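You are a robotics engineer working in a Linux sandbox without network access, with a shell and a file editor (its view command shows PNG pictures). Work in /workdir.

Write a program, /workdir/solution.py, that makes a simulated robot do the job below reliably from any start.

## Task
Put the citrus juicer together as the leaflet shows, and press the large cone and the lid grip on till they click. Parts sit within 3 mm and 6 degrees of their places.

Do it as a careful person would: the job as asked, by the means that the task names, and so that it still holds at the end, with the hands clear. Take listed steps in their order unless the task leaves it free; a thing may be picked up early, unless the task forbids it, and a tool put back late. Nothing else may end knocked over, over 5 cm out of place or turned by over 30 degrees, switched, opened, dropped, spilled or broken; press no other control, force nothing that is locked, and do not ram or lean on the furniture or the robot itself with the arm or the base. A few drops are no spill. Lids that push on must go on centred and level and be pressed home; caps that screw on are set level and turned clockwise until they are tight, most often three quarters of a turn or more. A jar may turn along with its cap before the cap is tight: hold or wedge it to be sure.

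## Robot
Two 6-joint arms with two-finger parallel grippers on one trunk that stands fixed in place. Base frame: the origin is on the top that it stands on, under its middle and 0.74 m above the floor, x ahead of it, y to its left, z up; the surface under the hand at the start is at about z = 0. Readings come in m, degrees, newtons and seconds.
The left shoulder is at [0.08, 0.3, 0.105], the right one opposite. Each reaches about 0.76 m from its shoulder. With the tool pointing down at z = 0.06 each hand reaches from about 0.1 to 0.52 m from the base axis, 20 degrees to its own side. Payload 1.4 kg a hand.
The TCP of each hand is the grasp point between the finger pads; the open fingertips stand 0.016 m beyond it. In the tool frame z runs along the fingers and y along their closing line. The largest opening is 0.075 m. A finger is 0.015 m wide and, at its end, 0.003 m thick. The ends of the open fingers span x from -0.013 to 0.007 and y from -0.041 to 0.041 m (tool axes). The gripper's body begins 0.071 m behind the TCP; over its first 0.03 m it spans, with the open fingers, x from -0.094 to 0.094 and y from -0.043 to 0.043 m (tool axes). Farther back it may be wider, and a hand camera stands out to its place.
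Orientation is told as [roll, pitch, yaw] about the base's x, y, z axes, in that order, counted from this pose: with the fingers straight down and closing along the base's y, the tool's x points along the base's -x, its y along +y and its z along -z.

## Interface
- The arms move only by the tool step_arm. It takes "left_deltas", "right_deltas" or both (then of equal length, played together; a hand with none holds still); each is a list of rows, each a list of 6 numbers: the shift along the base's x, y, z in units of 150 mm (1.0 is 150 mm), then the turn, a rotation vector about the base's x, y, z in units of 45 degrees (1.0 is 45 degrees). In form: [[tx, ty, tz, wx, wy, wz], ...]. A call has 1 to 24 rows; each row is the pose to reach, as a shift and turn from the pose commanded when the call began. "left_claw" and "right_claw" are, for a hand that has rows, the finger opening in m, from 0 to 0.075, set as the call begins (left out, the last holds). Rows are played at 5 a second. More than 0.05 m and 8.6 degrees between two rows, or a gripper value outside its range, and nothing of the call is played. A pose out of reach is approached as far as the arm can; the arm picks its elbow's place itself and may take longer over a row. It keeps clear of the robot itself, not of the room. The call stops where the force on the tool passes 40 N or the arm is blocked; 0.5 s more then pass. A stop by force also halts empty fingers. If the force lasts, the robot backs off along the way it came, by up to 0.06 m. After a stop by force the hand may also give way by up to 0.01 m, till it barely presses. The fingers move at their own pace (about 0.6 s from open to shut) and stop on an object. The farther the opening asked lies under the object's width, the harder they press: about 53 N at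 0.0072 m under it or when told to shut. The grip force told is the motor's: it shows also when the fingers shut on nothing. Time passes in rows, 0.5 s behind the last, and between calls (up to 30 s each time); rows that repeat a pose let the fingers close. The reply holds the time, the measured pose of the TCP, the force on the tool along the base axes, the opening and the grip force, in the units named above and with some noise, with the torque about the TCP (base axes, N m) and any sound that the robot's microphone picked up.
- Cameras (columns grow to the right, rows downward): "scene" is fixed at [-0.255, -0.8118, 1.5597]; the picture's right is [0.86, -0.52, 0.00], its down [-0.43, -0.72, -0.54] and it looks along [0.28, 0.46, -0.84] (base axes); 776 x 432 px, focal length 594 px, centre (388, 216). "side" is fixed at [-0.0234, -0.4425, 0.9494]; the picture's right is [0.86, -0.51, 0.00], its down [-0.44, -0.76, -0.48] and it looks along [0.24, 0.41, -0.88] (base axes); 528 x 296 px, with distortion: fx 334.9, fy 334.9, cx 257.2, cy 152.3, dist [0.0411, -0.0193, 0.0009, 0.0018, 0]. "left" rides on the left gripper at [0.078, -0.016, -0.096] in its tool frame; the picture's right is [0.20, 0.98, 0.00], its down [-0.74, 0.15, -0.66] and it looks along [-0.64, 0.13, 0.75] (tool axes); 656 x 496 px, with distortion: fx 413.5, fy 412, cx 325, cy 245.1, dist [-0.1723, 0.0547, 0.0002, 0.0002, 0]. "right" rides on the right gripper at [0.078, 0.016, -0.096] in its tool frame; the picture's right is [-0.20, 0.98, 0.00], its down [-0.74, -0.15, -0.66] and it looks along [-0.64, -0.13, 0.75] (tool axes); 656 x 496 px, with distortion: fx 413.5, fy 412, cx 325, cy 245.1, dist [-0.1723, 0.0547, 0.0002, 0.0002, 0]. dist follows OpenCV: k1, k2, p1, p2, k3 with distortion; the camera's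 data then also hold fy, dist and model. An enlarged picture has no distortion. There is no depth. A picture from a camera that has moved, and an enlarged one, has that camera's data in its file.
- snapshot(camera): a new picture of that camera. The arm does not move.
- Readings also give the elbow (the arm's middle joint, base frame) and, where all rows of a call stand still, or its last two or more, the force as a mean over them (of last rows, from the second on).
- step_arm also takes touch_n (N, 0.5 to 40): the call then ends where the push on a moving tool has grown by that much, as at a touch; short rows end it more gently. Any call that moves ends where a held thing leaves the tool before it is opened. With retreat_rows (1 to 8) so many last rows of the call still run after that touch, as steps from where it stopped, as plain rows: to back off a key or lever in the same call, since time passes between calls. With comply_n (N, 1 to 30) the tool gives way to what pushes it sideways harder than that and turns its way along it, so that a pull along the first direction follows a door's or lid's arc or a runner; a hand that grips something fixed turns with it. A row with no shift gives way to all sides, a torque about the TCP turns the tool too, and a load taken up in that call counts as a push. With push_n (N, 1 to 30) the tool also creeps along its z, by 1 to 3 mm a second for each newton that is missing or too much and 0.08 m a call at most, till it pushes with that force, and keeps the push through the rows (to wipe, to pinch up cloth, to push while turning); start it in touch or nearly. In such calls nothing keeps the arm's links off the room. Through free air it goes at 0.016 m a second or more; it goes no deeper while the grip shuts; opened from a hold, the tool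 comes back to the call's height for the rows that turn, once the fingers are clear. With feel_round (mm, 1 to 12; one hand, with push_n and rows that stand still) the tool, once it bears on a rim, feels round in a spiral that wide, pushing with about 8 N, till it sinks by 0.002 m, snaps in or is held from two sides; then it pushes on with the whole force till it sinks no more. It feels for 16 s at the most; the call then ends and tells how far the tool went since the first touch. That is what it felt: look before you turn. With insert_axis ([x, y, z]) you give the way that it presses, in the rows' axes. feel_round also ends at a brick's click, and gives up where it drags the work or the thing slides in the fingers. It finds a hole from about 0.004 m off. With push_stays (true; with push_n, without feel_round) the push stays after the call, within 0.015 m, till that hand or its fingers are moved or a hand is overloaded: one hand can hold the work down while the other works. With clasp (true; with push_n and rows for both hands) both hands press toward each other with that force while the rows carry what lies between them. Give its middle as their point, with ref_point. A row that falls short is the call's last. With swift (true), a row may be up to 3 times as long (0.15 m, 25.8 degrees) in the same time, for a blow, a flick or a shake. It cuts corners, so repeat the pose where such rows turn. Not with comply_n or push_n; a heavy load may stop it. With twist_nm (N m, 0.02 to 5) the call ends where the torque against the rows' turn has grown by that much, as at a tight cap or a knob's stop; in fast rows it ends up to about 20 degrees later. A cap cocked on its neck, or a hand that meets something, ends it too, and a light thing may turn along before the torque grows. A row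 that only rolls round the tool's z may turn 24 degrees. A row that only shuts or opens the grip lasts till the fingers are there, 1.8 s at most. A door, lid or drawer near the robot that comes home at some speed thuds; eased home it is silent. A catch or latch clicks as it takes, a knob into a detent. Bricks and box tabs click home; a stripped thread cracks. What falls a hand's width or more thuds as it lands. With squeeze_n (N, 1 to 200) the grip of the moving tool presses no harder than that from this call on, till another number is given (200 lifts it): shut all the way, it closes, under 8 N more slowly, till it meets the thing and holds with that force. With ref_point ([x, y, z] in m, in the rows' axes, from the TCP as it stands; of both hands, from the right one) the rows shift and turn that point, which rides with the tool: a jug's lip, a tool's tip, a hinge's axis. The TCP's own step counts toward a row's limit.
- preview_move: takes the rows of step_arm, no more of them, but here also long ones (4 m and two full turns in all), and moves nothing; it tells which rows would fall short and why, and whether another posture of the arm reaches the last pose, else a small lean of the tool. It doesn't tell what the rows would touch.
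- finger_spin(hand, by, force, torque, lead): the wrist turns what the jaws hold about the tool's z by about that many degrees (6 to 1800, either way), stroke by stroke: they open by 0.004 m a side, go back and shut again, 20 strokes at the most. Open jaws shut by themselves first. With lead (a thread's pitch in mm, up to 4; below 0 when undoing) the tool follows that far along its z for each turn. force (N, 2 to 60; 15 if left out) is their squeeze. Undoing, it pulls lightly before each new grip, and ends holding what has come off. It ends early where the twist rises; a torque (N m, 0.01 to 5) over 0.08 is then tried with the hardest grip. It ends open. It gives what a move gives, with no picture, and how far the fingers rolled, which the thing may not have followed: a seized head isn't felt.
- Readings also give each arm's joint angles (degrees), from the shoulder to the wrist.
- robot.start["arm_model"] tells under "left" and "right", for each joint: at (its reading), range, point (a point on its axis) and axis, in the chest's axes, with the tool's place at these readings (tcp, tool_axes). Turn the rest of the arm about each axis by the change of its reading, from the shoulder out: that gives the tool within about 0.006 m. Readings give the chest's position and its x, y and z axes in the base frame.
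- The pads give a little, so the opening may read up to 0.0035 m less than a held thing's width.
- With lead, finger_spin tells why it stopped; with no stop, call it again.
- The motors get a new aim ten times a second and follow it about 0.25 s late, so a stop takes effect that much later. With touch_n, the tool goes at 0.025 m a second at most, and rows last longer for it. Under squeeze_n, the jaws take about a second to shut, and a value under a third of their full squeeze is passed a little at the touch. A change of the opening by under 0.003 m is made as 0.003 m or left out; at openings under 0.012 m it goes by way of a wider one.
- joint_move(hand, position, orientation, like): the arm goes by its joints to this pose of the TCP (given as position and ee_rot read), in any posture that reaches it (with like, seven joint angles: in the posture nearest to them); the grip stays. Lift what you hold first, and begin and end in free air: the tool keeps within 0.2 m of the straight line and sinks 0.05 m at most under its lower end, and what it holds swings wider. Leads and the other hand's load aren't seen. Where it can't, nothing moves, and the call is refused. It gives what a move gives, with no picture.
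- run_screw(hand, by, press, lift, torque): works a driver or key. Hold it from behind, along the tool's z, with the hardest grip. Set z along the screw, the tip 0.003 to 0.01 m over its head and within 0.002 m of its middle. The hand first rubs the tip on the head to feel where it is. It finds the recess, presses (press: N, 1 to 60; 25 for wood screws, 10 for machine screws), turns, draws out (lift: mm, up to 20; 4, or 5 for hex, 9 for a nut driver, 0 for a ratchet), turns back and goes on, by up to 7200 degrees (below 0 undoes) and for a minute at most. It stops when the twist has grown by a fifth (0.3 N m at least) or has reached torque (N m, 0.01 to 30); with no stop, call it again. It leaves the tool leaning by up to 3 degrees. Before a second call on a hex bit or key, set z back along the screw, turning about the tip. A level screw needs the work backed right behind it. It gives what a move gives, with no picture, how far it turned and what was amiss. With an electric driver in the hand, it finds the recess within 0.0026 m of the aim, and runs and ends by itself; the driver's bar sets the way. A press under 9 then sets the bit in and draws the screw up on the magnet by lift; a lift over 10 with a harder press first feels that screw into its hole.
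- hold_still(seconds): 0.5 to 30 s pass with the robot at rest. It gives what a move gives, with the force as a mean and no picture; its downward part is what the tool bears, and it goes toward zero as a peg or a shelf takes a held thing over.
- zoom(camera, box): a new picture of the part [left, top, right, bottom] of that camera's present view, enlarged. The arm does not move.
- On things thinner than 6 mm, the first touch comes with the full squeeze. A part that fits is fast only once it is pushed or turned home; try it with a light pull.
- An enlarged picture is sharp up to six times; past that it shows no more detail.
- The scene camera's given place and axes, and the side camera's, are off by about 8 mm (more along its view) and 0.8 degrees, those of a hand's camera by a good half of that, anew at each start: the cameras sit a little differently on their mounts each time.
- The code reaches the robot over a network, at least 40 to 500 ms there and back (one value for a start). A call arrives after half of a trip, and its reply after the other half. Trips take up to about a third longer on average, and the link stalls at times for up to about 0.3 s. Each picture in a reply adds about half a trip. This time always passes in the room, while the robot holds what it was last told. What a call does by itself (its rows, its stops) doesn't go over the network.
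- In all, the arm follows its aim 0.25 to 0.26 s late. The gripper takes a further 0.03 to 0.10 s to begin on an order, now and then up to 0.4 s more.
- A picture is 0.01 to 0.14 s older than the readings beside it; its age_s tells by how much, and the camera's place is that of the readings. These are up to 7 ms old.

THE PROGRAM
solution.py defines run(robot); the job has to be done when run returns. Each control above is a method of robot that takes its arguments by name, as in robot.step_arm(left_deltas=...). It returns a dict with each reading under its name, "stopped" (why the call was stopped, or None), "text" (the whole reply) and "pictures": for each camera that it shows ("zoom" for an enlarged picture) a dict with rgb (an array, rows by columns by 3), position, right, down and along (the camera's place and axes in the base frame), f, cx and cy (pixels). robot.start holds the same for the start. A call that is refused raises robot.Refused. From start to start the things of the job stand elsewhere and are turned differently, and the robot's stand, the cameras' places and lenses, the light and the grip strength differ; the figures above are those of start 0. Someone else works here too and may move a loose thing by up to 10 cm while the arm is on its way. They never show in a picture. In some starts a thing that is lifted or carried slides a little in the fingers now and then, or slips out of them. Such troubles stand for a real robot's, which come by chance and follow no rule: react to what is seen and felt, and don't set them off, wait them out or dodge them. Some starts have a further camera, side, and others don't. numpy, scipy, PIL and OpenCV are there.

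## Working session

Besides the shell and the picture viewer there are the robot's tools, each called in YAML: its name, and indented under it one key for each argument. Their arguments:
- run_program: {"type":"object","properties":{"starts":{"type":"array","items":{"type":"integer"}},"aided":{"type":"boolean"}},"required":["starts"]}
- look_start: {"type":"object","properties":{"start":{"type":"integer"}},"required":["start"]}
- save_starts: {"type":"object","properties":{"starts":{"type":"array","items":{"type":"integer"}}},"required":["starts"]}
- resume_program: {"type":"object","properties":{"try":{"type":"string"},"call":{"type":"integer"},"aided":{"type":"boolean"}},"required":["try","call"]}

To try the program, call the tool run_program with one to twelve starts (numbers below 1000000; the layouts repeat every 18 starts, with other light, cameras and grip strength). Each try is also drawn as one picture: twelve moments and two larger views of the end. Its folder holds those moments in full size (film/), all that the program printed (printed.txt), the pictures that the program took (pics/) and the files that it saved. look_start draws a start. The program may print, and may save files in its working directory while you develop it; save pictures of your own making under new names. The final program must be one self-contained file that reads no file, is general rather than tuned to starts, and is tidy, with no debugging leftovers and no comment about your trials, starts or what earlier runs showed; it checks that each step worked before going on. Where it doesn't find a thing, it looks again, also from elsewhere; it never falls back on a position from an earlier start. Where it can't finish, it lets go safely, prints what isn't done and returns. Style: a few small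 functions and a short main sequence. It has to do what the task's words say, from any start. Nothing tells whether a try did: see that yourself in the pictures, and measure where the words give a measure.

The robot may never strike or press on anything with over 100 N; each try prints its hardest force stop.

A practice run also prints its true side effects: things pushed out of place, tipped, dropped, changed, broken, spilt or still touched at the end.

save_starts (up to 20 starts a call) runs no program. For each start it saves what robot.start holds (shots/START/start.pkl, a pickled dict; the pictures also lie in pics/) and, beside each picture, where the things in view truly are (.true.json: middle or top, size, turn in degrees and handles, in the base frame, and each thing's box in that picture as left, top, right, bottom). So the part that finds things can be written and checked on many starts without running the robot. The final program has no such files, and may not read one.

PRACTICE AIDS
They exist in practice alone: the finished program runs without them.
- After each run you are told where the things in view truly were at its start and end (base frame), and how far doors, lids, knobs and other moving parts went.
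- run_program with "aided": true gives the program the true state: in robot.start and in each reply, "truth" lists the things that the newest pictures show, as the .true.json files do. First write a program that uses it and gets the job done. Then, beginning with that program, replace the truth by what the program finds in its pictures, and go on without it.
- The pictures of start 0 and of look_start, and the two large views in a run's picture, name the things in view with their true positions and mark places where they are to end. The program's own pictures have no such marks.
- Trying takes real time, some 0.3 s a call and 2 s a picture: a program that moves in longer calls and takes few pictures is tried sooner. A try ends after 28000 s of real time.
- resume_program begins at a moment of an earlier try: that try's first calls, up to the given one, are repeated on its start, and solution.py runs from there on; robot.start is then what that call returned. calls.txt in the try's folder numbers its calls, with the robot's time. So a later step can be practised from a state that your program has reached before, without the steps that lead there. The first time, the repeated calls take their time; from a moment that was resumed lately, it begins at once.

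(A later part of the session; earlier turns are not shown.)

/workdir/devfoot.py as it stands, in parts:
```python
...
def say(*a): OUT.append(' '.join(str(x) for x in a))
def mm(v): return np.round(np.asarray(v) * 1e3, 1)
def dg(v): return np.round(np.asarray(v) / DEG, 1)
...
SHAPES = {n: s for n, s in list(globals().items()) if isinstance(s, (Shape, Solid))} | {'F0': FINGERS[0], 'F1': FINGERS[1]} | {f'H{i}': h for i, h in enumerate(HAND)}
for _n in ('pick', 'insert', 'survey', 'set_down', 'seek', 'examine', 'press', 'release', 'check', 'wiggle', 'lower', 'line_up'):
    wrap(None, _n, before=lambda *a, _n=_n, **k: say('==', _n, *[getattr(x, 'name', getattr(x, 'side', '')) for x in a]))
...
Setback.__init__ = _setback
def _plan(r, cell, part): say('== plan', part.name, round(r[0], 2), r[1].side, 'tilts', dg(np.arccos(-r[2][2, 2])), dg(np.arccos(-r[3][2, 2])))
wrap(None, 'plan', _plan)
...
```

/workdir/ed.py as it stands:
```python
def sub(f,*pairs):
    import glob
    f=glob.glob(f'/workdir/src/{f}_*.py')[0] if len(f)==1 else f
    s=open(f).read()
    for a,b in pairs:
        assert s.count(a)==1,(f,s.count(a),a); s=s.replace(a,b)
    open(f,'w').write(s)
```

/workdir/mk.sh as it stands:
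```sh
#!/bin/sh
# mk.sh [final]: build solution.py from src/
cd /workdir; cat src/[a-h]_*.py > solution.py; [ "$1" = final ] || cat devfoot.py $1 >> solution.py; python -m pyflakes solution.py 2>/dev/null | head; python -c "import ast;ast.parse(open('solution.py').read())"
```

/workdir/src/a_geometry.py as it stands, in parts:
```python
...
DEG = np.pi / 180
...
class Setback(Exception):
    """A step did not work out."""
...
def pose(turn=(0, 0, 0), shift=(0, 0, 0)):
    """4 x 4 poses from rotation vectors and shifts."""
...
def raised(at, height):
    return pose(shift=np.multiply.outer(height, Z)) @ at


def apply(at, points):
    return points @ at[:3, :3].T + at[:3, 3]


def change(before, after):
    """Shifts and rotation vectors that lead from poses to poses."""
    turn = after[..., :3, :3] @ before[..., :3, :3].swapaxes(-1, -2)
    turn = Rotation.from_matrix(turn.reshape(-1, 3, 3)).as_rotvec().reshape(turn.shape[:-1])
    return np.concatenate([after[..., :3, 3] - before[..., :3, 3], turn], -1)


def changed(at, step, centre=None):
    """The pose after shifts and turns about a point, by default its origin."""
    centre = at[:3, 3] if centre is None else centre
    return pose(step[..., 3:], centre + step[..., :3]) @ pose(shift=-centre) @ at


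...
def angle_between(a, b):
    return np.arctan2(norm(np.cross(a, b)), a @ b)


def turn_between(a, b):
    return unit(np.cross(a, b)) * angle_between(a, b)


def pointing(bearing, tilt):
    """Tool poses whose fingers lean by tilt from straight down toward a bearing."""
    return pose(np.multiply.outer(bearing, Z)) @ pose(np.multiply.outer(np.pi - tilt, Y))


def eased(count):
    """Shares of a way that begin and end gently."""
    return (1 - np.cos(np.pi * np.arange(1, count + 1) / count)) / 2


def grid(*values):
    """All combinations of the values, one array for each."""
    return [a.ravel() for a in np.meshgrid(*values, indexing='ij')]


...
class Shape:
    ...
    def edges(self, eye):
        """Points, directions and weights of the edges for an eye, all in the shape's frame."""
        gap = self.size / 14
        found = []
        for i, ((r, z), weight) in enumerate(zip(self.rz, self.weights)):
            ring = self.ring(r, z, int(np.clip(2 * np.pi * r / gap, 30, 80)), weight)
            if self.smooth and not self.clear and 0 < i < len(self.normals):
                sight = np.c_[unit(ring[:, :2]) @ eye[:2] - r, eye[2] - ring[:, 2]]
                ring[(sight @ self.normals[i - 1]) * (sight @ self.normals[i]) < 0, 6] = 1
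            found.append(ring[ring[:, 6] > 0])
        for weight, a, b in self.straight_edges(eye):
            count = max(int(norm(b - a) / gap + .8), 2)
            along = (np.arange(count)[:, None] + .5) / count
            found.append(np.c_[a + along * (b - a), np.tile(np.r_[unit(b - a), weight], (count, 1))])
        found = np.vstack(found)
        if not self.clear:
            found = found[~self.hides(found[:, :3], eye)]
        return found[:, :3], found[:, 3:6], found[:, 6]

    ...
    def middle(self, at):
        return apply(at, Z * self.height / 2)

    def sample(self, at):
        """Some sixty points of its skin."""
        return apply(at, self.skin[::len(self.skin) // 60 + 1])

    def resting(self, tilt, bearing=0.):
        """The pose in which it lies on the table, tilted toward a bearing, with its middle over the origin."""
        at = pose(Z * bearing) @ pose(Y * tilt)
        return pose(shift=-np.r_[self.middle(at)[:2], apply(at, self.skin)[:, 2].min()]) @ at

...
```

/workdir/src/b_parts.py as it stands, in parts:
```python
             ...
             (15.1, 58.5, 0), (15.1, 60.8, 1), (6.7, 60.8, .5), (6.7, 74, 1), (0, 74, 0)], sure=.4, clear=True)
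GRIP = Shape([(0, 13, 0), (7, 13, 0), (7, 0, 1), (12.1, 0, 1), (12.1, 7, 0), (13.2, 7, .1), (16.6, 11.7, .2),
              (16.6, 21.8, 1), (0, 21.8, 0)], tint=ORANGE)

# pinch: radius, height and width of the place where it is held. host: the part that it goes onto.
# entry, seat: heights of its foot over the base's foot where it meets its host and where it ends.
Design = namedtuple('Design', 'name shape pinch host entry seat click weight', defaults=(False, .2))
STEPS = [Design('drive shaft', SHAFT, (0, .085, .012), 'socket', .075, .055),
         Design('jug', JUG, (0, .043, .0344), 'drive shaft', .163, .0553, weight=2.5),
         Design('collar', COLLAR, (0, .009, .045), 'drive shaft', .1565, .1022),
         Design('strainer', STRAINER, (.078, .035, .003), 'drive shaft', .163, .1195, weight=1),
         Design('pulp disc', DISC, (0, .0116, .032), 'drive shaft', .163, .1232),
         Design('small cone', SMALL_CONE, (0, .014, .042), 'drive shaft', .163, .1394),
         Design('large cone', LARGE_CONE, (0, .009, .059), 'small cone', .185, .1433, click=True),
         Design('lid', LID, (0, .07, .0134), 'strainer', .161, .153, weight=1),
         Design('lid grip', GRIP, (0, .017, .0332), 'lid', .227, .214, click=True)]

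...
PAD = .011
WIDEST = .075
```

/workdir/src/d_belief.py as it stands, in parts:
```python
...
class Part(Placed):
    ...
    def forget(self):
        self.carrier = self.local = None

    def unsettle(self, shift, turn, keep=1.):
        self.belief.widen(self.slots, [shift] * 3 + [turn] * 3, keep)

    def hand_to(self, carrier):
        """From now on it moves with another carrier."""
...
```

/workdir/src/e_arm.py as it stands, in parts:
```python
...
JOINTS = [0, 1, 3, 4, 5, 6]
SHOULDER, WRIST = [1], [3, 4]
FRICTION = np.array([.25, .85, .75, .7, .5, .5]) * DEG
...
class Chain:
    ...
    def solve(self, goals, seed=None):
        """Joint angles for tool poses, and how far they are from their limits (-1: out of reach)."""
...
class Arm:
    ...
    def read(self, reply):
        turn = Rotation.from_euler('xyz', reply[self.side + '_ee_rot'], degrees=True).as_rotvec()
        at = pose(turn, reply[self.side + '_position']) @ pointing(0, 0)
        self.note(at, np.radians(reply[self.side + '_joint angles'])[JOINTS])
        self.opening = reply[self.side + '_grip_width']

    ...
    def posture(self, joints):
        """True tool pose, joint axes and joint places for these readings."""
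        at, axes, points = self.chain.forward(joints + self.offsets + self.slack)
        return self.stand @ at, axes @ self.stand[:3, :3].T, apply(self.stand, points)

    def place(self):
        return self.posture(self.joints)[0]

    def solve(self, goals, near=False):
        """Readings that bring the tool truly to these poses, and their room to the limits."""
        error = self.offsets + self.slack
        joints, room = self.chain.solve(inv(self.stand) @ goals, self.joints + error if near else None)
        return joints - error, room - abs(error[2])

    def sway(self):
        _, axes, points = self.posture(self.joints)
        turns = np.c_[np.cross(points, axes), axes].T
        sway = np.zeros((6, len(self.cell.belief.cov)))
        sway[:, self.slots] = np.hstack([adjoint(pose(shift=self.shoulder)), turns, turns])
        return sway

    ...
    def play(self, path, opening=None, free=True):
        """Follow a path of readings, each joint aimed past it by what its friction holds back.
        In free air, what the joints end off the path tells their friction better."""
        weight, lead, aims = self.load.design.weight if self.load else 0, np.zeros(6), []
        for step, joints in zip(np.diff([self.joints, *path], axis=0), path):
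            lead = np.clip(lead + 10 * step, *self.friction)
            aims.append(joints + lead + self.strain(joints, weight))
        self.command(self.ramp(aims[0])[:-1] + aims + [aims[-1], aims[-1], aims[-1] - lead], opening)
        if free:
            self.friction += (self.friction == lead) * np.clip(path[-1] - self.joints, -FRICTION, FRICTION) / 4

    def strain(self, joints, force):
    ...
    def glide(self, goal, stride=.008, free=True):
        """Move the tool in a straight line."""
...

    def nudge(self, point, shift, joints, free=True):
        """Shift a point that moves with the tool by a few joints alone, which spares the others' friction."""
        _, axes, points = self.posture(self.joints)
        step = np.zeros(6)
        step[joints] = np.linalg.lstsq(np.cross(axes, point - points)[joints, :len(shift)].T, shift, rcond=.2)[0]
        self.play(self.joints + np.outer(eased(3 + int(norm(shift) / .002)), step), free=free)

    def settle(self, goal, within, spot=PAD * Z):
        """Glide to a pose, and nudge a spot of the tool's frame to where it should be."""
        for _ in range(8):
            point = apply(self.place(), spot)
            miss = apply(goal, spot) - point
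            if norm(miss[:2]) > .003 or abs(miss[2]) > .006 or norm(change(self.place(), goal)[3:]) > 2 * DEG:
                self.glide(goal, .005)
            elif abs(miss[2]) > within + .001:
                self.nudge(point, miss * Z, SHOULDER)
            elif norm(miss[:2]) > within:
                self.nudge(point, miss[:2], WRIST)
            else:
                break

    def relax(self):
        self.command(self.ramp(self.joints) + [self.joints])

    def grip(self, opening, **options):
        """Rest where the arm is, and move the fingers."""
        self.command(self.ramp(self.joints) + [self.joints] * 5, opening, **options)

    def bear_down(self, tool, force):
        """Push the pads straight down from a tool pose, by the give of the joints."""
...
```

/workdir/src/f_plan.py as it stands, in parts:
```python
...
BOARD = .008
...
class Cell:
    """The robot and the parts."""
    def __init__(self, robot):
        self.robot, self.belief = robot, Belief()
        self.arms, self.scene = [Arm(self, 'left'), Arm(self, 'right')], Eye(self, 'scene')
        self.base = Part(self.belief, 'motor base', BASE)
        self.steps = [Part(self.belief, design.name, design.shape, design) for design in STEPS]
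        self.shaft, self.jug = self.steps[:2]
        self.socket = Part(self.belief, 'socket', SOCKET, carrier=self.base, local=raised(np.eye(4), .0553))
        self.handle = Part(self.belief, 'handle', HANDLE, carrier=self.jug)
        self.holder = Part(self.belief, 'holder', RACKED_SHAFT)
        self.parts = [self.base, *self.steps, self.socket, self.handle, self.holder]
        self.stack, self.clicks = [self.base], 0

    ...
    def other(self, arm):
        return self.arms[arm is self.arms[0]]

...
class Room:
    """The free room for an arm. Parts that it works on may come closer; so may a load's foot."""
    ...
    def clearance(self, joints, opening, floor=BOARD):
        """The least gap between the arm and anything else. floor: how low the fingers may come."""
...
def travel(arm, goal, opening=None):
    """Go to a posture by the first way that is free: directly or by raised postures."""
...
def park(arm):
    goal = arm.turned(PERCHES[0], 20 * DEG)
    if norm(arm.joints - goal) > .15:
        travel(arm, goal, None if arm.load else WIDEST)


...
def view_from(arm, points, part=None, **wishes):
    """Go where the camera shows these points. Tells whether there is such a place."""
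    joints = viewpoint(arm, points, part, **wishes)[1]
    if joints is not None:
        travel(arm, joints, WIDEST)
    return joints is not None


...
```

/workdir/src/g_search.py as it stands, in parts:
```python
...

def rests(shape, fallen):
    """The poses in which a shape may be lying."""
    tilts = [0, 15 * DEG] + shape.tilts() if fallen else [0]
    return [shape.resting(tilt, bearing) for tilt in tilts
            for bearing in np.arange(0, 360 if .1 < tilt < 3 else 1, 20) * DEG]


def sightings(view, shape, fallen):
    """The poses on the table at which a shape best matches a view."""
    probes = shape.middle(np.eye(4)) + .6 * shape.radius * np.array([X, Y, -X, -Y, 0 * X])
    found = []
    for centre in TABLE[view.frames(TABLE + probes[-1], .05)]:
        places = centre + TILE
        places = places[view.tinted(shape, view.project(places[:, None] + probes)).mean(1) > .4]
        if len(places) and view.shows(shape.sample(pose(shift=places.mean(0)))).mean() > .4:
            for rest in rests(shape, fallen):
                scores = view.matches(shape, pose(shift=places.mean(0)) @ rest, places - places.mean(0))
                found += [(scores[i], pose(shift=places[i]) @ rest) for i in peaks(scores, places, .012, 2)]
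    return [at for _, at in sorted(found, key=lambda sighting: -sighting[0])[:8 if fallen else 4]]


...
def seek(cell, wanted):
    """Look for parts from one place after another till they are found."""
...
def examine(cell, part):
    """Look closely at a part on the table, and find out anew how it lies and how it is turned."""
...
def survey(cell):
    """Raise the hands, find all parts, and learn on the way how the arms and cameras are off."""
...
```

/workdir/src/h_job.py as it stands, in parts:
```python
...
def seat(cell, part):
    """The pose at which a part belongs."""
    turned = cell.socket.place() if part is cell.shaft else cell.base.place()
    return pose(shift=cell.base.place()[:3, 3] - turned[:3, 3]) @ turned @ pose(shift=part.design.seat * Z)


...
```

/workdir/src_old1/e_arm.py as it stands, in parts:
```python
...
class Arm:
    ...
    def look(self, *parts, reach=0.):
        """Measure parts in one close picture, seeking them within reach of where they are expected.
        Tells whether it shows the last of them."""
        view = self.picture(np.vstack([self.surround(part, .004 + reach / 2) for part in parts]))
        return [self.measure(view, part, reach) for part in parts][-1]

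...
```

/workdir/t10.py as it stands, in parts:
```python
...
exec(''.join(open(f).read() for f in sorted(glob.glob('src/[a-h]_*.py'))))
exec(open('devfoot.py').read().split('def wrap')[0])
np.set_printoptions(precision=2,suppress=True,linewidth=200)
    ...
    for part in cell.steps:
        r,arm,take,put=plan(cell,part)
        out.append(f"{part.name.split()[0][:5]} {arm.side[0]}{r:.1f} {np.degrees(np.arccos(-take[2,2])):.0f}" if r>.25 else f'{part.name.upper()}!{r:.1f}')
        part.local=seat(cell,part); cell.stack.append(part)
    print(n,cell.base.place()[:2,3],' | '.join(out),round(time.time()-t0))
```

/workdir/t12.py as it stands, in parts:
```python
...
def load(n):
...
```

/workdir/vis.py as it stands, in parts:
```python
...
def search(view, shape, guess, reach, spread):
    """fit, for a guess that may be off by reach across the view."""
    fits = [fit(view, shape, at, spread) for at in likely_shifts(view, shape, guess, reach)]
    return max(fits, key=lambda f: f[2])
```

```bash
cd /workdir; python - <<'E'
from ed import sub
sub('b',('''# pinch: radius, height and width of the place where it is held. host: the part that it goes onto.
# entry, seat: heights of its foot over the base's foot where it meets its host and where it ends.
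Design = namedtuple('Design', 'name shape pinch host entry seat click weight', defaults=(False, .2))''',
'''# pinch: radius, height and width of the place where it is held. host: the part that it goes onto.
# entry, seat: heights of its foot over the base's foot where it meets its host and where it ends.
# gape: how much wider than the pinch the fingers open.
Design = namedtuple('Design', 'name shape pinch host entry seat click weight gape', defaults=(False, .2, .02))'''),
("(0, .07, .0134), 'strainer', .161, .153, weight=1)","(0, .071, .0134), 'strainer', .1595, .1525, weight=1, gape=.011)"),
("'lid', .227, .214","'lid', .2265, .2135"),
("(7, 0, 1), (12.1, 0, 1), (12.1, 7, 0), (13.2, 7, .1), (16.6, 11.7, .2),\n              (16.6, 21.8, 1)","(7, 0, 1), (11.9, 0, 1), (11.9, 7, 0), (13, 7, .1), (16.3, 11.7, .2),\n              (16.3, 21.8, 1)"),
("(0, .017, .0332)","(0, .017, .0326)"))
sub('e',("            self.friction += (self.friction == lead) * np.clip(path[-1] - self.joints, -FRICTION, FRICTION) / 4\n",
"            self.friction += (self.friction == lead) * (path[-1] - self.joints) / 4\n            self.friction = np.clip(self.friction, np.outer([-1.7, .3], FRICTION), np.outer([-.3, 1.7], FRICTION))\n"),
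("def nudge(self, point, shift, joints, free=True):","def nudge(self, point, shift, joints):"),
("step), free=free)\n\n    def settle","step), free=False)\n\n    def settle"),
("np.linalg.lstsq(np.cross(axes, point - points)[joints, :len(shift)].T, shift, rcond=.2)[0]","np.linalg.lstsq(np.cross(axes, point - points)[joints, :len(shift)].T, shift, rcond=.2)[0]"))
s=open('src/f_plan.py').read()
s=s[:s.index('LEANS = ')]+'''# ---------------------------------------------------------------- choosing grasps

LEANS = np.arange(-180, 180, 5) * DEG


def span(part):
    """How wide the fingers open to take a part."""
    return min(part.design.pinch[2] + part.design.gape, WIDEST)


def grasps(part):
    """Tool poses in a part's frame, one for each side and lean."""
    radius, height, _ = part.design.pinch
    side, lean = grid([1, -1] if radius else [0], LEANS)
    pads = pose(Z * 30 * DEG * part.shape.keyed, np.outer(side * radius, Y) + height * Z)
    return pads @ pointing(0, lean) @ pose(shift=-PAD * Z)


def lowest(part, at):
    return apply(at, part.shape.skin)[:, 2].min()


def rise(cell, part, at):
    """How far above this pose the part, or the fingers round it, are clear of what is there."""
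    own = apply(at, part.shape.skin)[:, 2].max() - apply(at, part.design.pinch[1] * Z)[2] + .025
    if norm((at - cell.base.place())[:2, 3]) > .08:
        return own
    return max(own, max(apply(p.place(), p.shape.skin)[:, 2].max() for p in cell.stack) + .015 - lowest(part, at))


def ratings(arm, part, at, holds):
    """For each of the holds: how well the arm has the part at this pose and above it (0: not at all,
    1: easily), and the tool's pose at the best spin about the part's axis."""
    room = Room(arm, [part, *arm.cell.stack], [part] if at is not part.local else [], alone=True)
    spins = pose(np.outer(np.arange(0, 360, 60 if part.shape.keyed else 15) * DEG, Z))
    tools = at @ spins @ holds[:, None]
    rating, floor = np.zeros(tools.shape[:2]), lowest(part, at) - .01
    tried = tuple(np.nonzero((tools[..., 2, 2] < -.15) & (abs(tools[..., 2, 1]) < .45)))
    if len(tried[0]):
        joints, leeway = arm.solve(raised(tools[tried][:, None], np.array([0, rise(arm.cell, part, at)])))
        ease = np.minimum(leeway.min(1) / (15 * DEG), 1) - .06 * norm(joints[:, 0, 4:] - [np.pi / 2, 0], axis=1) \\
            - .1 * joints[:, 0, 1].clip(0) ** 2 - .35 * np.arccos(-tools[tried][:, 2, 2]) ** 2
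        for k in np.argsort(-ease):
            hold, spin = tried[0][k], tried[1][k]
            if ease[k] > max(rating[hold].max(), .1):
                gap = min(room.clearance(q, span(part), floor) for q in joints[k])
                rating[hold, spin] = ease[k] * np.clip(gap / .012, 0, 1)
    return rating.max(1), tools[np.arange(len(tools)), rating.argmax(1)]


def on_axis(cell, part, height=None):
    """The pose on its host's axis at which a part's foot is this high over the base's, by default its seat."""
    host, base = cell.host(part).place(), cell.base.place()
    along = (part.design.seat if height is None else height) - (inv(base) @ host)[2, 3]
    return changed(host @ pose(shift=along * Z), np.r_[0, 0, 0, turn_between(host[:3, 2], base[:3, 2])])


def stations(arm, part, tilts):
    """Poses in which an arm may lay a part down, at the handiest of the places that have been cleared."""
    taken = np.vstack([p.sample() for p in arm.cell.parts if p.known and part not in (p, p.carrier)])
    free = [spot for spot in arm.cell.spots if norm((taken - spot)[:, :2], axis=1).min() > part.shape.size + .01]
    return [pose(shift=spot + BOARD * Z) @ rest for rest in rests(part.shape, tilts, 30)
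            for spot in sorted(free, key=lambda spot: abs(norm((spot - arm.shoulder)[:2]) - .33))[:1]]


def plan(cell, part):
    """The arm and its tool's pose to take a part, and where to bring it: onto the juicer (None) if one
    grasp serves at both ends, or else to the pose on the table from which it gets there most easily."""
    holds, at = grasps(part), part.place()
    takes, tools = map(np.array, zip(*[ratings(arm, part, at, holds) for arm in cell.arms]))
    ends, rated = [None], [[ratings(arm, part, on_axis(cell, part), holds)[0] for arm in cell.arms]]
    if np.minimum(takes, rated[0]).max() < .3:
        ends += [end for arm in cell.arms for end in stations(arm, part, [0, *part.shape.tilts()])]
        rated += [[ratings(arm, part, end, holds)[0] for arm in cell.arms] for end in ends[1:]]
    rated = np.array(rated)
    links, worth = np.minimum(rated[:, None], rated).max((2, 3)), np.eye(len(ends))[0]
    for _ in range(3):
        worth[1:] = .6 * np.minimum(links[1:], worth).max(1)
    rating = np.minimum(np.minimum(takes, rated), worth[:, None, None]) * (1 + .2 * takes * rated)
    end, side, hold = np.unravel_index(rating.argmax(), rating.shape)
    if rating.max() < .03:
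        raise Setback(f'there is no way to take the {part.name}')
    return cell.arms[side], tools[side, hold], ends[end]
'''
s=s.replace("self.stack, self.clicks = [self.base], 0","self.stack, self.spots, self.clicks = [self.base], [], 0")
s=s.replace("[part] if at is not part.local else []","[part] if arm.load or abs(at - part.place()).max() > 0 else []")
open('src/f_plan.py','w').write(s)
sub('g',('''def rests(shape, fallen):
    """The poses in which a shape may be lying."""
    tilts = [0, 15 * DEG] + shape.tilts() if fallen else [0]
    return [shape.resting(tilt, bearing) for tilt in tilts
            for bearing in np.arange(0, 360 if .1 < tilt < 3 else 1, 20) * DEG]
''','''def rests(shape, tilts, step):
    """The poses in which a shape lies at these tilts, toward bearings so many degrees apart."""
    return [shape.resting(tilt, bearing) for tilt in tilts
            for bearing in np.arange(0, 360 if .1 < tilt < 3 else 1, step) * DEG]
'''),("    found = []\n    for centre","    found, poses = [], rests(shape, [0, 15 * DEG, *shape.tilts()] if fallen else [0], 20)\n    for centre"),("in rests(shape, fallen):","in poses:"))
s=open('src/e_arm.py').read()
s=s.replace('''        _, axes, points = self.posture(self.joints)
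        step = np.zeros(6)
        step[joints] = np.linalg.lstsq(np.cross(axes, point - points)[joints, :len(shift)].T, shift, rcond=.2)[0]
        self.play(self.joints + np.outer(eased(3 + int(norm(shift) / .002)), step), free=False)
''','''        _, axes, points = self.posture(self.joints)
        pull, step = np.cross(axes, point - points)[np.ix_(joints, ways)], np.zeros(6)
        step[joints] = np.linalg.lstsq(pull.T, shift[ways], rcond=.2)[0]
        self.play(self.joints + np.outer(eased(3 + int(norm(shift[ways]) / .002)), step), free=False)
''').replace("def nudge(self, point, shift, joints):","def nudge(self, point, shift, joints, ways):").replace("miss * Z, SHOULDER)","miss, *NOD)").replace("miss[:2], WRIST)","miss, *FLEX)").replace("SHOULDER, WRIST = [1], [3, 4]","NOD, FLEX = ([1], [2]), ([3, 4], [0, 1])  # the shoulder for height, the wrist for the two ways across")
open('src/e_arm.py','w').write(s)
open('src/h_job.py','w').write('''# ---------------------------------------------------------------- taking and laying down

def follow(arm, part):
    """Look at a part on the way to it, and make sure that it is still there."""
    before = part.middle()
    if not arm.eye.look(part, reach=.03):
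        part.forget()
        raise Setback(f'the {part.name} is not where it was')
    if norm(part.middle() - before) > .02:
        raise Setback(f'the {part.name} has been moved')


def pick(arm, part, tool):
    """Take a part with the tool at this pose, and lift it."""
    cell, grasp = arm.cell, inv(part.place()) @ tool
    high = rise(cell, part, part.place())
    park(cell.other(arm))
    travel(arm, arm.solve(raised(tool, high))[0], span(part))
    follow(arm, part)
    arm.settle(raised(part.place() @ grasp, high - .012), .003)
    follow(arm, part)
    arm.glide(raised(part.place() @ grasp, .005))
    arm.eye.look(part)
    arm.settle(part.place() @ grasp, .001)
    arm.grip(0)
    if abs(arm.opening + .001 - part.design.pinch[2]) > .004:
        raise Setback(f'the fingers missed the {part.name}')
    if lowest(part, part.place()) < .02:
        cell.spots.append(part.middle() * [1, 1, 0])
    part.hand_to(arm)
    arm.load = part
    part.unsettle(.002, 2 * DEG)
    arm.glide(raised(arm.place(), high))
    arm.eye.look(part, reach=.01)


def holding(arm, at):
    """The tool pose that has the load's foot and axis as in this pose, with the least turn of the hand."""
    part = arm.load
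    now = changed(part.place(), np.r_[(at - part.place())[:3, 3], turn_between(part.place()[:3, 2], at[:3, 2])])
    if part.shape.keyed:
        now = now @ pose(Z * ((change(now, at)[3:] @ at[:3, 2] + 30 * DEG) % (60 * DEG) - 30 * DEG))
    return now @ inv(part.local)


def carry(arm, at):
    """Bring the load over a pose. Tells whether the arm, as it holds it, can put it there."""
    (rating,), (tool,) = ratings(arm, arm.load, at, inv(arm.load.local)[None])
    if rating > 0:
        travel(arm, arm.solve(raised(tool, rise(arm.cell, arm.load, at)))[0])
    return rating > 0


def release(arm, carrier):
    """Let go of the load, and draw the hand up."""
    part = arm.load
    arm.relax()
    part.hand_to(carrier)
    arm.load = None
    arm.grip(span(part))
    part.unsettle(.002, 2 * DEG)
    arm.glide(raised(arm.place(), rise(arm.cell, part, part.place())))


def lay_down(arm, wished=None):
    """Put the load on the table: in the wished pose if that can be done, or else upright, or else anyhow."""
    part = arm.load
    tilts = [0, 20 * DEG, *part.shape.tilts(), 45 * DEG, 135 * DEG]
    for at in [wished] * (wished is not None) + stations(arm, part, tilts):
        if carry(arm, at):
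            arm.eye.look(part, reach=.01)
            arm.settle(holding(arm, raised(at, .006)), .003)
            arm.glide(holding(arm, raised(at, -.003)), .003, free=False)
            return release(arm, None)
    raise Setback(f'there is no place to put the {part.name} down')


# ---------------------------------------------------------------- putting a part on

def level(cell, part):
    """How high a part's foot is over the base's."""
    return (inv(cell.base.place()) @ part.place())[2, 3]


def misfit(cell, part):
    """How far a part is off its axis, or its rim above its place."""
    at = inv(on_axis(cell, part)) @ part.place()
    return max(norm(at[:2, 3]), at[2, 3] + part.shape.radius * angle_between(at[:3, 2], Z))


def watch(cell, part):
    """Measure a part and its host with both cameras. Tells whether one of them shows the part."""
    return any([arm.eye.look(cell.host(part), part, reach=.005) for arm in cell.arms])


def line_up(arm, height):
    """Hold the load a little above a height, where a nod of the shoulder brings it onto its axis."""
    for gap, within in ((.006, .001), (.005, .0005)):
        arm.load.unsettle(.001, DEG)
        watch(arm.cell, arm.load)
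        goal = holding(arm, on_axis(arm.cell, arm.load, height))
        _, axes, points = arm.posture(arm.joints)
        nod = axes[1] * gap / np.cross(axes[1], goal[:3, 3] - points[1])[2]
        arm.settle(changed(goal, np.r_[0, 0, 0, nod], points[1]), within, arm.load.local[:3, 3])


def lower(arm, height):
    """Lower the load through a height and on along its axis, as far as it goes easily."""
    cell, part = arm.cell, arm.load
    arm.nudge(part.place()[:3, 3], Z * (height - .004 - level(cell, part)), *NOD)
    before = np.inf
    while before - level(cell, part) > .003:
        before = level(cell, part)
        arm.glide(holding(arm, on_axis(cell, part, max(before - .014, part.design.seat - .005))), .004, free=False)


def press(arm):
    """Press the load down, harder and harder, till it clicks."""
    cell, tool, clicks = arm.cell, arm.place(), arm.cell.clicks
    for force in range(10, 49, 4):
        with contextlib.suppress(Setback):
            arm.bear_down(raised(tool, arm.place()[2, 3] - tool[2, 3]), force)
        if not arm.load:
            raise Setback('the part slipped out')
        if cell.clicks > clicks:
            break
    arm.relax()


def insert(arm):
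    """Put the load onto the juicer while the other arm's camera watches."""
    cell, part, design, watcher = arm.cell, arm.load, arm.load.design, arm.cell.other(arm)
    if not carry(arm, on_axis(cell, part)):
        raise Setback(f'the {part.name} has turned in the fingers')
    view_from(watcher, np.vstack([part.sample(), cell.host(part).sample()]), part, slope=25 * DEG, distance=.3)
    watcher.eye.look(max(cell.stack, key=lambda p: p.shape.radius * (not p.shape.clear)), reach=.02)
    part.unsettle(.004, 5 * DEG)
    watch(cell, part)
    clicks, height = cell.clicks, design.entry
    for _ in range(4):
        line_up(arm, height)
        lower(arm, height)
        part.unsettle(.001, DEG)
        watch(cell, part)
        if design.click and cell.clicks == clicks and level(cell, part) < design.seat + .008:
            press(arm)
        if cell.clicks > clicks if design.click else misfit(cell, part) < .004:
            break
        height = np.clip(level(cell, part) + .002, design.seat + .007, design.entry)
    if level(cell, part) > design.seat + .01:
        arm.glide(raised(arm.place(), rise(cell, part, part.place())), free=False)
        raise Setback(f'the {part.name} does not go on')
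    release(arm, cell.base)
    if not watch(cell, part) or misfit(cell, part) > .005 or design.click and cell.clicks == clicks:
        raise Setback(f'the {part.name} does not sit right')
    cell.stack.append(part)


# ---------------------------------------------------------------- the job

def recover(cell):
    """Free the hands after a setback."""
    for arm in cell.arms:
        if arm.load:
            lay_down(arm)
        elif arm.opening < WIDEST - .005:
            arm.grip(min(arm.opening + .02, WIDEST))
            arm.glide(raised(arm.place(), .03), free=False)


def mount(cell, part):
    """Bring a part to its place, beginning again after each setback."""
    for _ in range(8):
        try:
            recover(cell)
            seek(cell, [part])
            if part.carrier is None:
                examine(cell, part)
            arm, tool, station = plan(cell, part)
            pick(arm, part, tool)
            if station is None:
                return insert(arm)
            lay_down(arm, station)
        except Setback as setback:
            print(f'{setback}; trying again')
    raise Setback(f'the {part.name} could not be put on')


def run(robot):
    cell = Cell(robot)
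    try:
        survey(cell)
        for part in cell.steps:
            mount(cell, part)
    except Setback as setback:
        print(f'{setback}. Not done:', ', '.join(p.name for p in cell.steps if p not in cell.stack))
        with contextlib.suppress(Setback):
            recover(cell)
    for arm in cell.arms:
        with contextlib.suppress(Setback):
            park(arm)
''')
sub('devfoot.py',("'press', 'release', 'check', 'wiggle', 'lower', 'line_up'","'press', 'release', 'lay_down', 'lower', 'line_up'"),
("def _plan(r, cell, part): say('== plan', part.name, round(r[0], 2), r[1].side, 'tilts', dg(np.arccos(-r[2][2, 2])), dg(np.arccos(-r[3][2, 2])))",
"def _plan(r, cell, part): say('== plan', part.name, r[0].side, 'tilt', dg(np.arccos(-r[1][2, 2])), 'to', r[2] if r[2] is None else (mm(r[2][:3, 3]), np.round(r[2][:3, 2], 2)))\nwrap(None, 'misfit', lambda r, cell, part: say('   misfit', part.name, mm(r), mm((inv(on_axis(cell, part)) @ part.place())[:3, 3]), dg((inv(on_axis(cell, part)) @ part.place())[:2, 2])))"))
sub('t10.py',("""        r,arm,take,put=plan(cell,part)
        out.append(f"{part.name.split()[0][:5]} {arm.side[0]}{r:.1f} {np.degrees(np.arccos(-take[2,2])):.0f}" if r>.25 else f'{part.name.upper()}!{r:.1f}')
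        part.local=seat(cell,part); cell.stack.append(part)""","""        o=part.name.split()[0][:5]
        for _ in range(4):
            arm,take,end=plan(cell,part); cell.spots.append(part.middle()*[1,1,0])
            o+=f" {arm.side[0]}{np.degrees(np.arccos(-take[2,2])):.0f}"
            if end is None: break
            o+=f' -> {end[:2,3]} {end[:3,2]}'; part.local=end
        out.append(o)
        part.local=on_axis(cell,part); cell.stack.append(part)"""))
E
./mk.sh; python t10.py 1 5 9 14 8; python - <<'E'
import glob
exec(''.join(open(f).read() for f in sorted(glob.glob('/workdir/src/[a-b]_*.py'))))
for d in STEPS: print(d.name,np.degrees(d.shape.tilts()).round())
E
```

```text
1 [0.4  0.01] drive r30 | jug l35 | colla l30 | strai r30 | pulp l30 | small r30 | large l35 | lid r45 | lid r15 -> [ 0.44 -0.19] [-0. -1.  0.] r40 34
5 [0.41 0.01] drive l30 | jug l35 | colla l30 | strai r30 | pulp l30 | small l30 | large l35 | lid r45 | lid r0 -> [ 0.43 -0.19] [ 0.  0. -1.] l45 -> [0.34 0.15] [-0. -1.  0.] l29 -> [ 0.43 -0.18] [ 0.47 -0.81  0.35] r23 134
9 [0.44 0.07] drive l30 | jug l35 | colla l30 | strai r40 | pulp l30 | small l30 | large l35 | lid l45 | lid r23 14
14 [0.33 0.21] drive l20 | jug l30 | colla l20 | strai l25 | pulp l20 | small l25 | large l30 | lid l40 | lid l45 15
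8 [ 0.36 -0.1 ] drive r25 | jug l40 | colla r20 | strai r25 | pulp l35 | small r25 | large l40 | lid r40 | lid r35 16
drive shaft [90.]
jug [180.  83.]
collar [ 90. 180.]
strainer [180.]
pulp disc [180.]
small cone [111. 119.]
large cone [103. 118.]
lid [180. 154.]
lid grip [ 90.  69. 180.]
```

```bash
cd /workdir; cat > sm.py <<'E'
# sm.py RUN : one block per start: events and the true end state
import sys,glob,re,pickle,numpy as np
SEAT={'drive shaft':(55,108),'juice jug':(55.3,85),'green collar':(102.2,12.8),'white strainer':(119.5,40),'pulp disc':(123.2,16.5),'small cone':(139.4,46.2),'large cone':(143.3,58.4),'juicer lid':(152.5,74),'lid grip':(213.5,21.8)}
for d in sorted(glob.glob(f'runs/{sys.argv[1]}*')):
    try: T=open(d+'/out.txt').read().split('\n')
    except Exception: print(d,'no log'); continue
    o=[]; last=''
    for l in T:
        if l.startswith('#'): last=l.split()[:2]
        if l.startswith('== plan'): w=l.split(' tilt ')[0].split(); o.append(f"| {' '.join(w[2:-1])} {w[-1][0]}"+('' if 'None' in l else ' REGRASP'))
        elif l.startswith('== lower'): o.append('v')
        elif l.startswith('== press'): o.append('P')
        elif l.startswith('== lay_down'): o.append('lay')
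        elif l.startswith('   misfit'): o.append(l.split(' [')[0].split()[-1])
        elif l.startswith('!!') and 'blocked' not in l: o.append(f'\n   !{last[0]} {l[11:100]}\n  ')
        elif l.startswith('Traceback'): o.append('\n'+'\n'.join(T[-5:]))
        if 'heard' in l and l.startswith('#'): o.append('*'+re.search(r'heard: ([\w ,]+)',l)[1]+last[0])
    print(d[5:],*last,' '.join(o))
E
cp solution.py /tmp/sol_prev.py; ./mk.sh
```

```text
(no output)
```

run_program:
  starts: [15,5,12,10]
  aided: true

```text
start 15: the program ran to its end; ended at 1831 s after 964 calls; force stops 0; side effects: none; picture: runs/019_start15/film.png
truly, at the start (base frame, m): juicer motor base middle [0.384, 0.007, 0.038], turned -21.0 degrees; drive shaft middle [0.253, 0.173, 0.062], turned -87.0 degrees; juice jug middle [0.224, 0.389, 0.051], turned 97.0 degrees; green collar middle [0.332, 0.198, 0.015], turned 7.0 degrees; white strainer middle [0.294, -0.362, 0.028], turned -89.0 degrees; pulp disc middle [0.461, 0.216, 0.017], turned -87.0 degrees; small cone middle [0.106, -0.137, 0.023], turned -118.0 degrees; juicer lid middle [0.439, -0.214, 0.045], turned -89.0 degrees; large cone middle [0.499, 0.42, 0.037], turned 111.0 degrees; lid grip middle [0.452, -0.348, 0.019], turned 39.0 degrees; blue drying board middle [0.37, -0.286, 0.004], turned -89.0 degrees; blue drying board middle [0.365, 0.3, 0.017], turned -87.0 degrees; red napkin middle [0.308, -0.572, 0.021], its own corners [[0.313, -0.552, 0.001], [0.404, -0.596, 0.002], [0.371, -0.49, 0.001], [0.207, -0.534, 0.001]], 33% lying open; juicer leaflet middle [0.674, 0.064, 0.133], turned -89.0 degrees
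truly, at the end (base frame, m): juicer motor base middle [0.384, 0.007, 0.038], turned -21.0 degrees; drive shaft middle [0.386, 0.007, 0.109], turned -81.0 degrees; juice jug middle [0.404, 0.008, 0.098], turned 4.0 degrees; green collar middle [0.386, 0.006, 0.109], turned -15.0 degrees; white strainer middle [0.386, 0.006, 0.14], turned -37.0 degrees; pulp disc middle [0.387, 0.006, 0.132], turned -109.0 degrees; small cone middle [0.324, 0.194, 0.031], turned -23.0 degrees; juicer lid middle [0.439, -0.214, 0.045], turned -89.0 degrees; large cone middle [0.499, 0.42, 0.037], turned 111.0 degrees; lid grip middle [0.452, -0.348, 0.019], turned 39.0 degrees; blue drying board middle [0.366, 0.3, 0.017], turned -87.0 degrees; blue drying board middle [0.37, -0.286, 0.004], turned -89.0 degrees; red napkin middle [0.308, -0.572, 0.021], its own corners [[0.313, -0.552, 0.001], [0.404, -0.596, 0.002], [0.371, -0.49, 0.001], [0.207, -0.534, 0.001]], 33% lying open
the small cone does not go on; trying again
the small cone does not go on; trying again
the small cone slipped out; trying again
the small cone does not go on; trying again
the small cone does not go on; trying again
the small cone does not go on; trying again
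the small cone does not go on; trying again
the small cone does not go on; trying again
the small cone could not be put on. Not done: small cone, large cone, lid, lid grip
!! SETBACK the small cone does not go on
!! SETBACK the small cone does not go on
!! SETBACK the small cone slipped out
!! SETBACK the small cone does not go on
!! SETBACK the small cone does not go on
!! SETBACK the small cone does not go on
!! SETBACK the small cone does not go on
!! SETBACK the small cone does not go on
!! SETBACK the small cone could not be put on
calls 964 t 1831.3 cpu 174

start 5: the program ran to its end; ended at 1483 s after 584 calls; force stops 0; side effects: none; picture: runs/019_start5/film.png
truly, at the start (base frame, m): juicer motor base middle [0.409, 0.009, 0.038], turned 179.0 degrees; drive shaft middle [0.255, 0.16, 0.062], turned -90.0 degrees; juice jug middle [0.249, 0.368, 0.051], turned 121.0 degrees; green collar middle [0.345, 0.137, 0.015], turned 111.0 degrees; white strainer middle [0.287, -0.338, 0.028], turned -89.0 degrees; pulp disc middle [0.465, 0.19, 0.017], turned -90.0 degrees; small cone middle [0.148, -0.134, 0.023], turned 88.0 degrees; juicer lid middle [0.432, -0.19, 0.045], turned -89.0 degrees; large cone middle [0.558, 0.294, 0.034], turned 105.0 degrees; lid grip middle [0.448, -0.466, 0.011], turned 165.0 degrees; blue drying board middle [0.375, 0.28, 0.017], turned -90.0 degrees; blue drying board middle [0.364, -0.261, 0.004], turned -89.0 degrees; red napkin middle [0.308, -0.572, 0.021], its own corners [[0.313, -0.552, 0.001], [0.404, -0.596, 0.002], [0.371, -0.49, 0.001], [0.207, -0.534, 0.001]], 33% lying open; juicer leaflet middle [0.669, 0.004, 0.133], turned -88.0 degrees
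truly, at the end (base frame, m): juicer motor base middle [0.409, 0.009, 0.038], turned 179.0 degrees; drive shaft middle [0.41, 0.008, 0.109], turned -122.0 degrees; juice jug middle [0.423, 0.021, 0.098], turned 42.0 degrees; green collar middle [0.409, 0.008, 0.109], turned 99.0 degrees; white strainer middle [0.41, 0.008, 0.14], turned -47.0 degrees; pulp disc middle [0.41, 0.007, 0.132], turned -122.0 degrees; small cone middle [0.411, 0.007, 0.163], turned 119.0 degrees; juicer lid middle [0.41, 0.009, 0.19], turned -46.0 degrees; large cone middle [0.411, 0.007, 0.172], turned 63.0 degrees; lid grip middle [0.449, -0.265, 0.024], turned 1.0 degrees; blue drying board middle [0.364, -0.261, 0.004], turned -89.0 degrees; blue drying board middle [0.375, 0.28, 0.017], turned -90.0 degrees; red napkin middle [0.308, -0.572, 0.021], its own corners [[0.313, -0.552, 0.001], [0.404, -0.596, 0.002], [0.371, -0.49, 0.001], [0.207, -0.534, 0.001]], 33% lying open
the small cone slipped out; trying again
no way is free; trying again
the lid grip is not where it was; trying again
the lid grip is not where it was; trying again
the lid grip is not where it was; trying again
the lid grip is not where it was; trying again
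the lid grip is not where it was; trying again
the lid grip is not where it was; trying again
the lid grip could not be put on. Not done: lid grip
!! SETBACK the small cone slipped out
!! SETBACK no way is free
!! SETBACK the lid grip is not where it was
!! SETBACK the lid grip is not where it was
!! SETBACK the lid grip is not where it was
!! SETBACK the lid grip is not where it was
!! SETBACK the lid grip is not where it was
!! SETBACK the lid grip is not where it was
!! SETBACK the lid grip could not be put on
calls 584 t 1483.2 cpu 301

start 12: the program ran to its end; ended at 2851 s after 1348 calls; force stops 0; side effects: none; picture: runs/019_start12/film.png
truly, at the start (base frame, m): juicer motor base middle [0.337, -0.003, 0.038], turned -7.0 degrees; drive shaft middle [0.255, 0.16, 0.062], turned -90.0 degrees; juice jug middle [0.272, 0.327, 0.051], turned -145.0 degrees; green collar middle [0.33, 0.125, 0.015], turned -168.0 degrees; white strainer middle [0.297, -0.355, 0.028], turned -90.0 degrees; pulp disc middle [0.465, 0.19, 0.017], turned -90.0 degrees; small cone middle [0.151, -0.118, 0.023], turned -153.0 degrees; juicer lid middle [0.445, -0.21, 0.045], turned -90.0 degrees; large cone middle [0.484, 0.307, 0.037], turned 11.0 degrees; lid grip middle [0.325, -0.219, 0.019], turned -13.0 degrees; blue drying board middle [0.375, 0.28, 0.017], turned -90.0 degrees; blue drying board middle [0.375, -0.28, 0.004], turned -90.0 degrees; red napkin middle [0.308, -0.572, 0.021], its own corners [[0.313, -0.552, 0.001], [0.404, -0.596, 0.002], [0.371, -0.49, 0.001], [0.207, -0.534, 0.001]], 33% lying open; juicer leaflet middle [0.665, -0.027, 0.133], turned -88.0 degrees
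truly, at the end (base frame, m): juicer motor base middle [0.338, -0.004, 0.038], turned -8.0 degrees; drive shaft middle [0.339, -0.003, 0.109], turned -128.0 degrees; juice jug middle [0.328, 0.012, 0.098], turned 125.0 degrees; white strainer middle [0.34, -0.003, 0.14], turned -25.0 degrees; pulp disc middle [0.34, -0.002, 0.132], turned -112.0 degrees; small cone middle [0.295, -0.35, 0.031], turned 144.0 degrees; juicer lid middle [0.445, -0.21, 0.045], turned -90.0 degrees; large cone middle [0.484, 0.307, 0.037], turned 11.0 degrees; lid grip middle [0.325, -0.219, 0.019], turned -13.0 degrees; blue drying board middle [0.375, 0.28, 0.017], turned -90.0 degrees; blue drying board middle [0.375, -0.28, 0.004], turned -90.0 degrees; red napkin middle [0.308, -0.572, 0.021], its own corners [[0.313, -0.552, 0.001], [0.404, -0.596, 0.002], [0.371, -0.49, 0.001], [0.207, -0.534, 0.001]], 33% lying open
the fingers missed the collar; trying again
the fingers missed the collar; trying again
the fingers missed the collar; trying again
the fingers missed the collar; trying again
the small cone does not go on; trying again
the small cone does not go on; trying again
the small cone does not go on; trying again
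the small cone does not go on; trying again
the small cone does not go on; trying again
the small cone does not go on; trying again
the small cone does not go on; trying again
the small cone does not go on; trying again
the small cone could not be put on. Not done: small cone, large cone, lid, lid grip
!! SETBACK the fingers missed the collar
!! SETBACK the fingers missed the collar
!! SETBACK the fingers missed the collar
!! SETBACK the fingers missed the collar
!! SETBACK the small cone does not go on
!! SETBACK the small cone does not go on
!! SETBACK the small cone does not go on
!! SETBACK the small cone does not go on
!! SETBACK the small cone does not go on
!! SETBACK the small cone does not go on
!! SETBACK the small cone does not go on
!! SETBACK the small cone does not go on
!! SETBACK the small cone could not be put on
calls 1348 t 2850.7 cpu 163

start 10: the program ran to its end; ended at 1932 s after 1119 calls; force stops 0; side effects: none; picture: runs/019_start10/film.png
truly, at the start (base frame, m): juicer motor base middle [0.459, 0.004, 0.038], turned 93.0 degrees; drive shaft middle [0.235, 0.182, 0.062], turned -92.0 degrees; juice jug middle [0.288, 0.339, 0.051], turned 88.0 degrees; green collar middle [0.336, 0.18, 0.015], turned -47.0 degrees; white strainer middle [0.297, -0.355, 0.028], turned -90.0 degrees; pulp disc middle [0.446, 0.205, 0.017], turned -92.0 degrees; small cone middle [0.141, -0.184, 0.023], turned 90.0 degrees; juicer lid middle [0.445, -0.21, 0.045], turned -90.0 degrees; large cone middle [0.473, 0.4, 0.037], turned 65.0 degrees; lid grip middle [0.49, -0.384, 0.019], turned -66.0 degrees; blue drying board middle [0.359, 0.298, 0.017], turned -92.0 degrees; blue drying board middle [0.375, -0.28, 0.004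], turned -90.0 degrees; red napkin middle [0.308, -0.572, 0.021], its own corners [[0.313, -0.552, 0.001], [0.404, -0.596, 0.002], [0.371, -0.49, 0.001], [0.207, -0.534, 0.001]], 33% lying open; juicer leaflet middle [0.66, 0.022, 0.133], turned -92.0 degrees
truly, at the end (base frame, m): juicer motor base middle [0.459, 0.004, 0.038], turned 93.0 degrees; drive shaft middle [0.46, 0.003, 0.109], turned -147.0 degrees; juice jug middle [0.472, 0.018, 0.098], turned 49.0 degrees; green collar middle [0.46, 0.003, 0.109], turned -78.0 degrees; white strainer middle [0.46, 0.003, 0.14], turned -56.0 degrees; pulp disc middle [0.461, 0.002, 0.132], turned -109.0 degrees; small cone middle [0.331, 0.179, 0.031], turned 141.0 degrees; juicer lid middle [0.445, -0.21, 0.045], turned -90.0 degrees; large cone middle [0.473, 0.4, 0.037], turned 65.0 degrees; lid grip middle [0.49, -0.384, 0.019], turned -66.0 degrees; blue drying board middle [0.359, 0.298, 0.017], turned -92.0 degrees; blue drying board middle [0.375, -0.28, 0.004], turned -90.0 degrees; red napkin middle [0.308, -0.572, 0.021], its own corners [[0.313, -0.552, 0.001], [0.404, -0.596, 0.002], [0.371, -0.49, 0.001], [0.207, -0.534, 0.001]], 33% lying open
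a pose is out of reach; trying again
a pose is out of reach; trying again
the small cone does not go on; trying again
the small cone does not go on; trying again
the small cone does not go on; trying again
the small cone does not go on; trying again
the small cone does not go on; trying again
the small cone does not go on; trying again
the small cone does not go on; trying again
the small cone does not go on; trying again
the small cone could not be put on. Not done: small cone, large cone, lid, lid grip
!! SETBACK a pose is out of reach
!! SETBACK a pose is out of reach
!! SETBACK the small cone does not go on
!! SETBACK the small cone does not go on
!! SETBACK the small cone does not go on
!! SETBACK the small cone does not go on
!! SETBACK the small cone does not go on
!! SETBACK the small cone does not go on
!! SETBACK the small cone does not go on
!! SETBACK the small cone does not go on
!! SETBACK the small cone could not be put on
calls 1119 t 1932.3 cpu 209
```

```bash
cd /workdir; python sm.py 019
```

```text
019_start10 #1119 t1932 | drive shaft l v 0.6 0.4 | jug l v 0.5 0.4 
   !#215 a pose is out of reach
   | collar r v 0.1 0.0 
   !#267 a pose is out of reach
   | strainer r v 1.5 1.1 | pulp disc l v 1.1 0.8 | small cone l v 22.6 v 20.9 v 20.8 v 21.1 
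   !#453 the small cone does not go on
   lay | small cone l v 21.3 v 20.5 v 21.6 v 21.7 
   !#555 the small cone does not go on
   lay | small cone l v 21.2 v 19.9 v 19.9 v 20.3 
   !#647 the small cone does not go on
   lay | small cone l v 21.9 v 21.3 v 21.2 v 20.6 
   !#735 the small cone does not go on
   lay | small cone l v 21.2 v 20.9 v 21.2 v 21.0 
   !#824 the small cone does not go on
   lay | small cone l v 20.9 v 20.9 v 22.0 v 22.4 
   !#919 the small cone does not go on
   lay | small cone l v 20.7 v 20.8 v 20.2 v 20.3 
   !#1011 the small cone does not go on
   lay | small cone l v 21.1 v 21.5 v 21.3 v 21.1 
   !#1109 the small cone does not go on
   
   !#1109 the small cone could not be put on
   lay
019_start12 #1348 t2851 | drive shaft l v 0.2 0.1 | jug l v 1.2 0.9 | collar l 
   !#178 the fingers missed the collar
   | collar l 
   !#204 the fingers missed the collar
   | collar l 
   !#230 the fingers missed the collar
   | collar l 
   !#257 the fingers missed the collar
   | collar l v 8.6 v 11.9 v 8.4 v 8.1 1.3 | strainer r v 0.8 1.1 | pulp disc l v 1.1 0.4 | small cone r v 21.5 v 23.0 v 21.1 v 22.8 
   !#581 the small cone does not go on
   lay | small cone r v 22.3 v 21.9 v 21.7 v 22.7 
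   !#687 the small cone does not go on
   lay | small cone r v 21.3 v 23.6 v 20.5 v 20.7 
   !#794 the small cone does not go on
   lay | small cone r v 20.6 v 20.7 v 20.4 v 19.7 
   !#904 the small cone does not go on
   lay | small cone r v 20.9 v 19.9 v 20.4 v 22.2 
   !#999 the small cone does not go on
   lay | small cone r v 21.0 v 22.6 v 20.9 v 22.2 
   !#1111 the small cone does not go on
   lay | small cone r v 20.0 v 19.9 v 21.9 v 20.5 
   !#1227 the small cone does not go on
   lay | small cone r v 21.0 v 20.8 v 21.1 v 20.9 
   !#1337 the small cone does not go on
   
   !#1337 the small cone could not be put on
   lay
019_start15 #964 t1831 | drive shaft l v 0.2 0.1 | jug l v 2.2 0.5 | collar l v 0.7 0.4 | strainer r v 1.4 0.7 | pulp disc l v 1.1 0.7 | small cone l v 19.8 v 18.8 v 19.5 v 19.2 
   !#414 the small cone does not go on
   lay | small cone l v 24.6 v 22.8 v 24.6 v 24.4 
   !#499 the small cone does not go on
   lay | small cone l 
   !#520 the small cone slipped out
   | small cone l v 21.3 v 21.8 v 23.6 v 20.9 
   !#598 the small cone does not go on
   lay | small cone l v 23.6 v 21.6 v 21.4 v 21.7 
   !#687 the small cone does not go on
   lay | small cone l v 21.4 v 21.8 v 23.3 v 23.3 
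   !#779 the small cone does not go on
   lay | small cone l v 21.8 v 23.7 v 21.4 v 21.2 
   !#865 the small cone does not go on
   lay | small cone l v 22.0 v 21.7 v 21.4 v 23.2 
   !#954 the small cone does not go on
   
   !#954 the small cone could not be put on
   lay
019_start5 #584 t1483 | drive shaft r v 0.2 0.1 | jug l v 1.6 0.5 | collar l v 0.6 0.5 | strainer r v 2.4 0.4 | pulp disc l v 1.8 0.9 | small cone l 
   !#327 the small cone slipped out
   | small cone l v 1.7 1.6 | large cone l v P *snap#419 0.6 | lid r v 1.9 0.9 | lid grip r REGRASP lay 
   !#493 no way is free
   lay | lid grip r REGRASP lay | lid grip r REGRASP 
   !#537 the lid grip is not where it was
   | lid grip r REGRASP 
   !#549 the lid grip is not where it was
   
   !#558 the lid grip is not where it was
   | lid grip r REGRASP 
   !#564 the lid grip is not where it was
   
   !#573 the lid grip is not where it was
   | lid grip r REGRASP 
   !#579 the lid grip is not where it was
   
   !#579 the lid grip could not be put on
  
```

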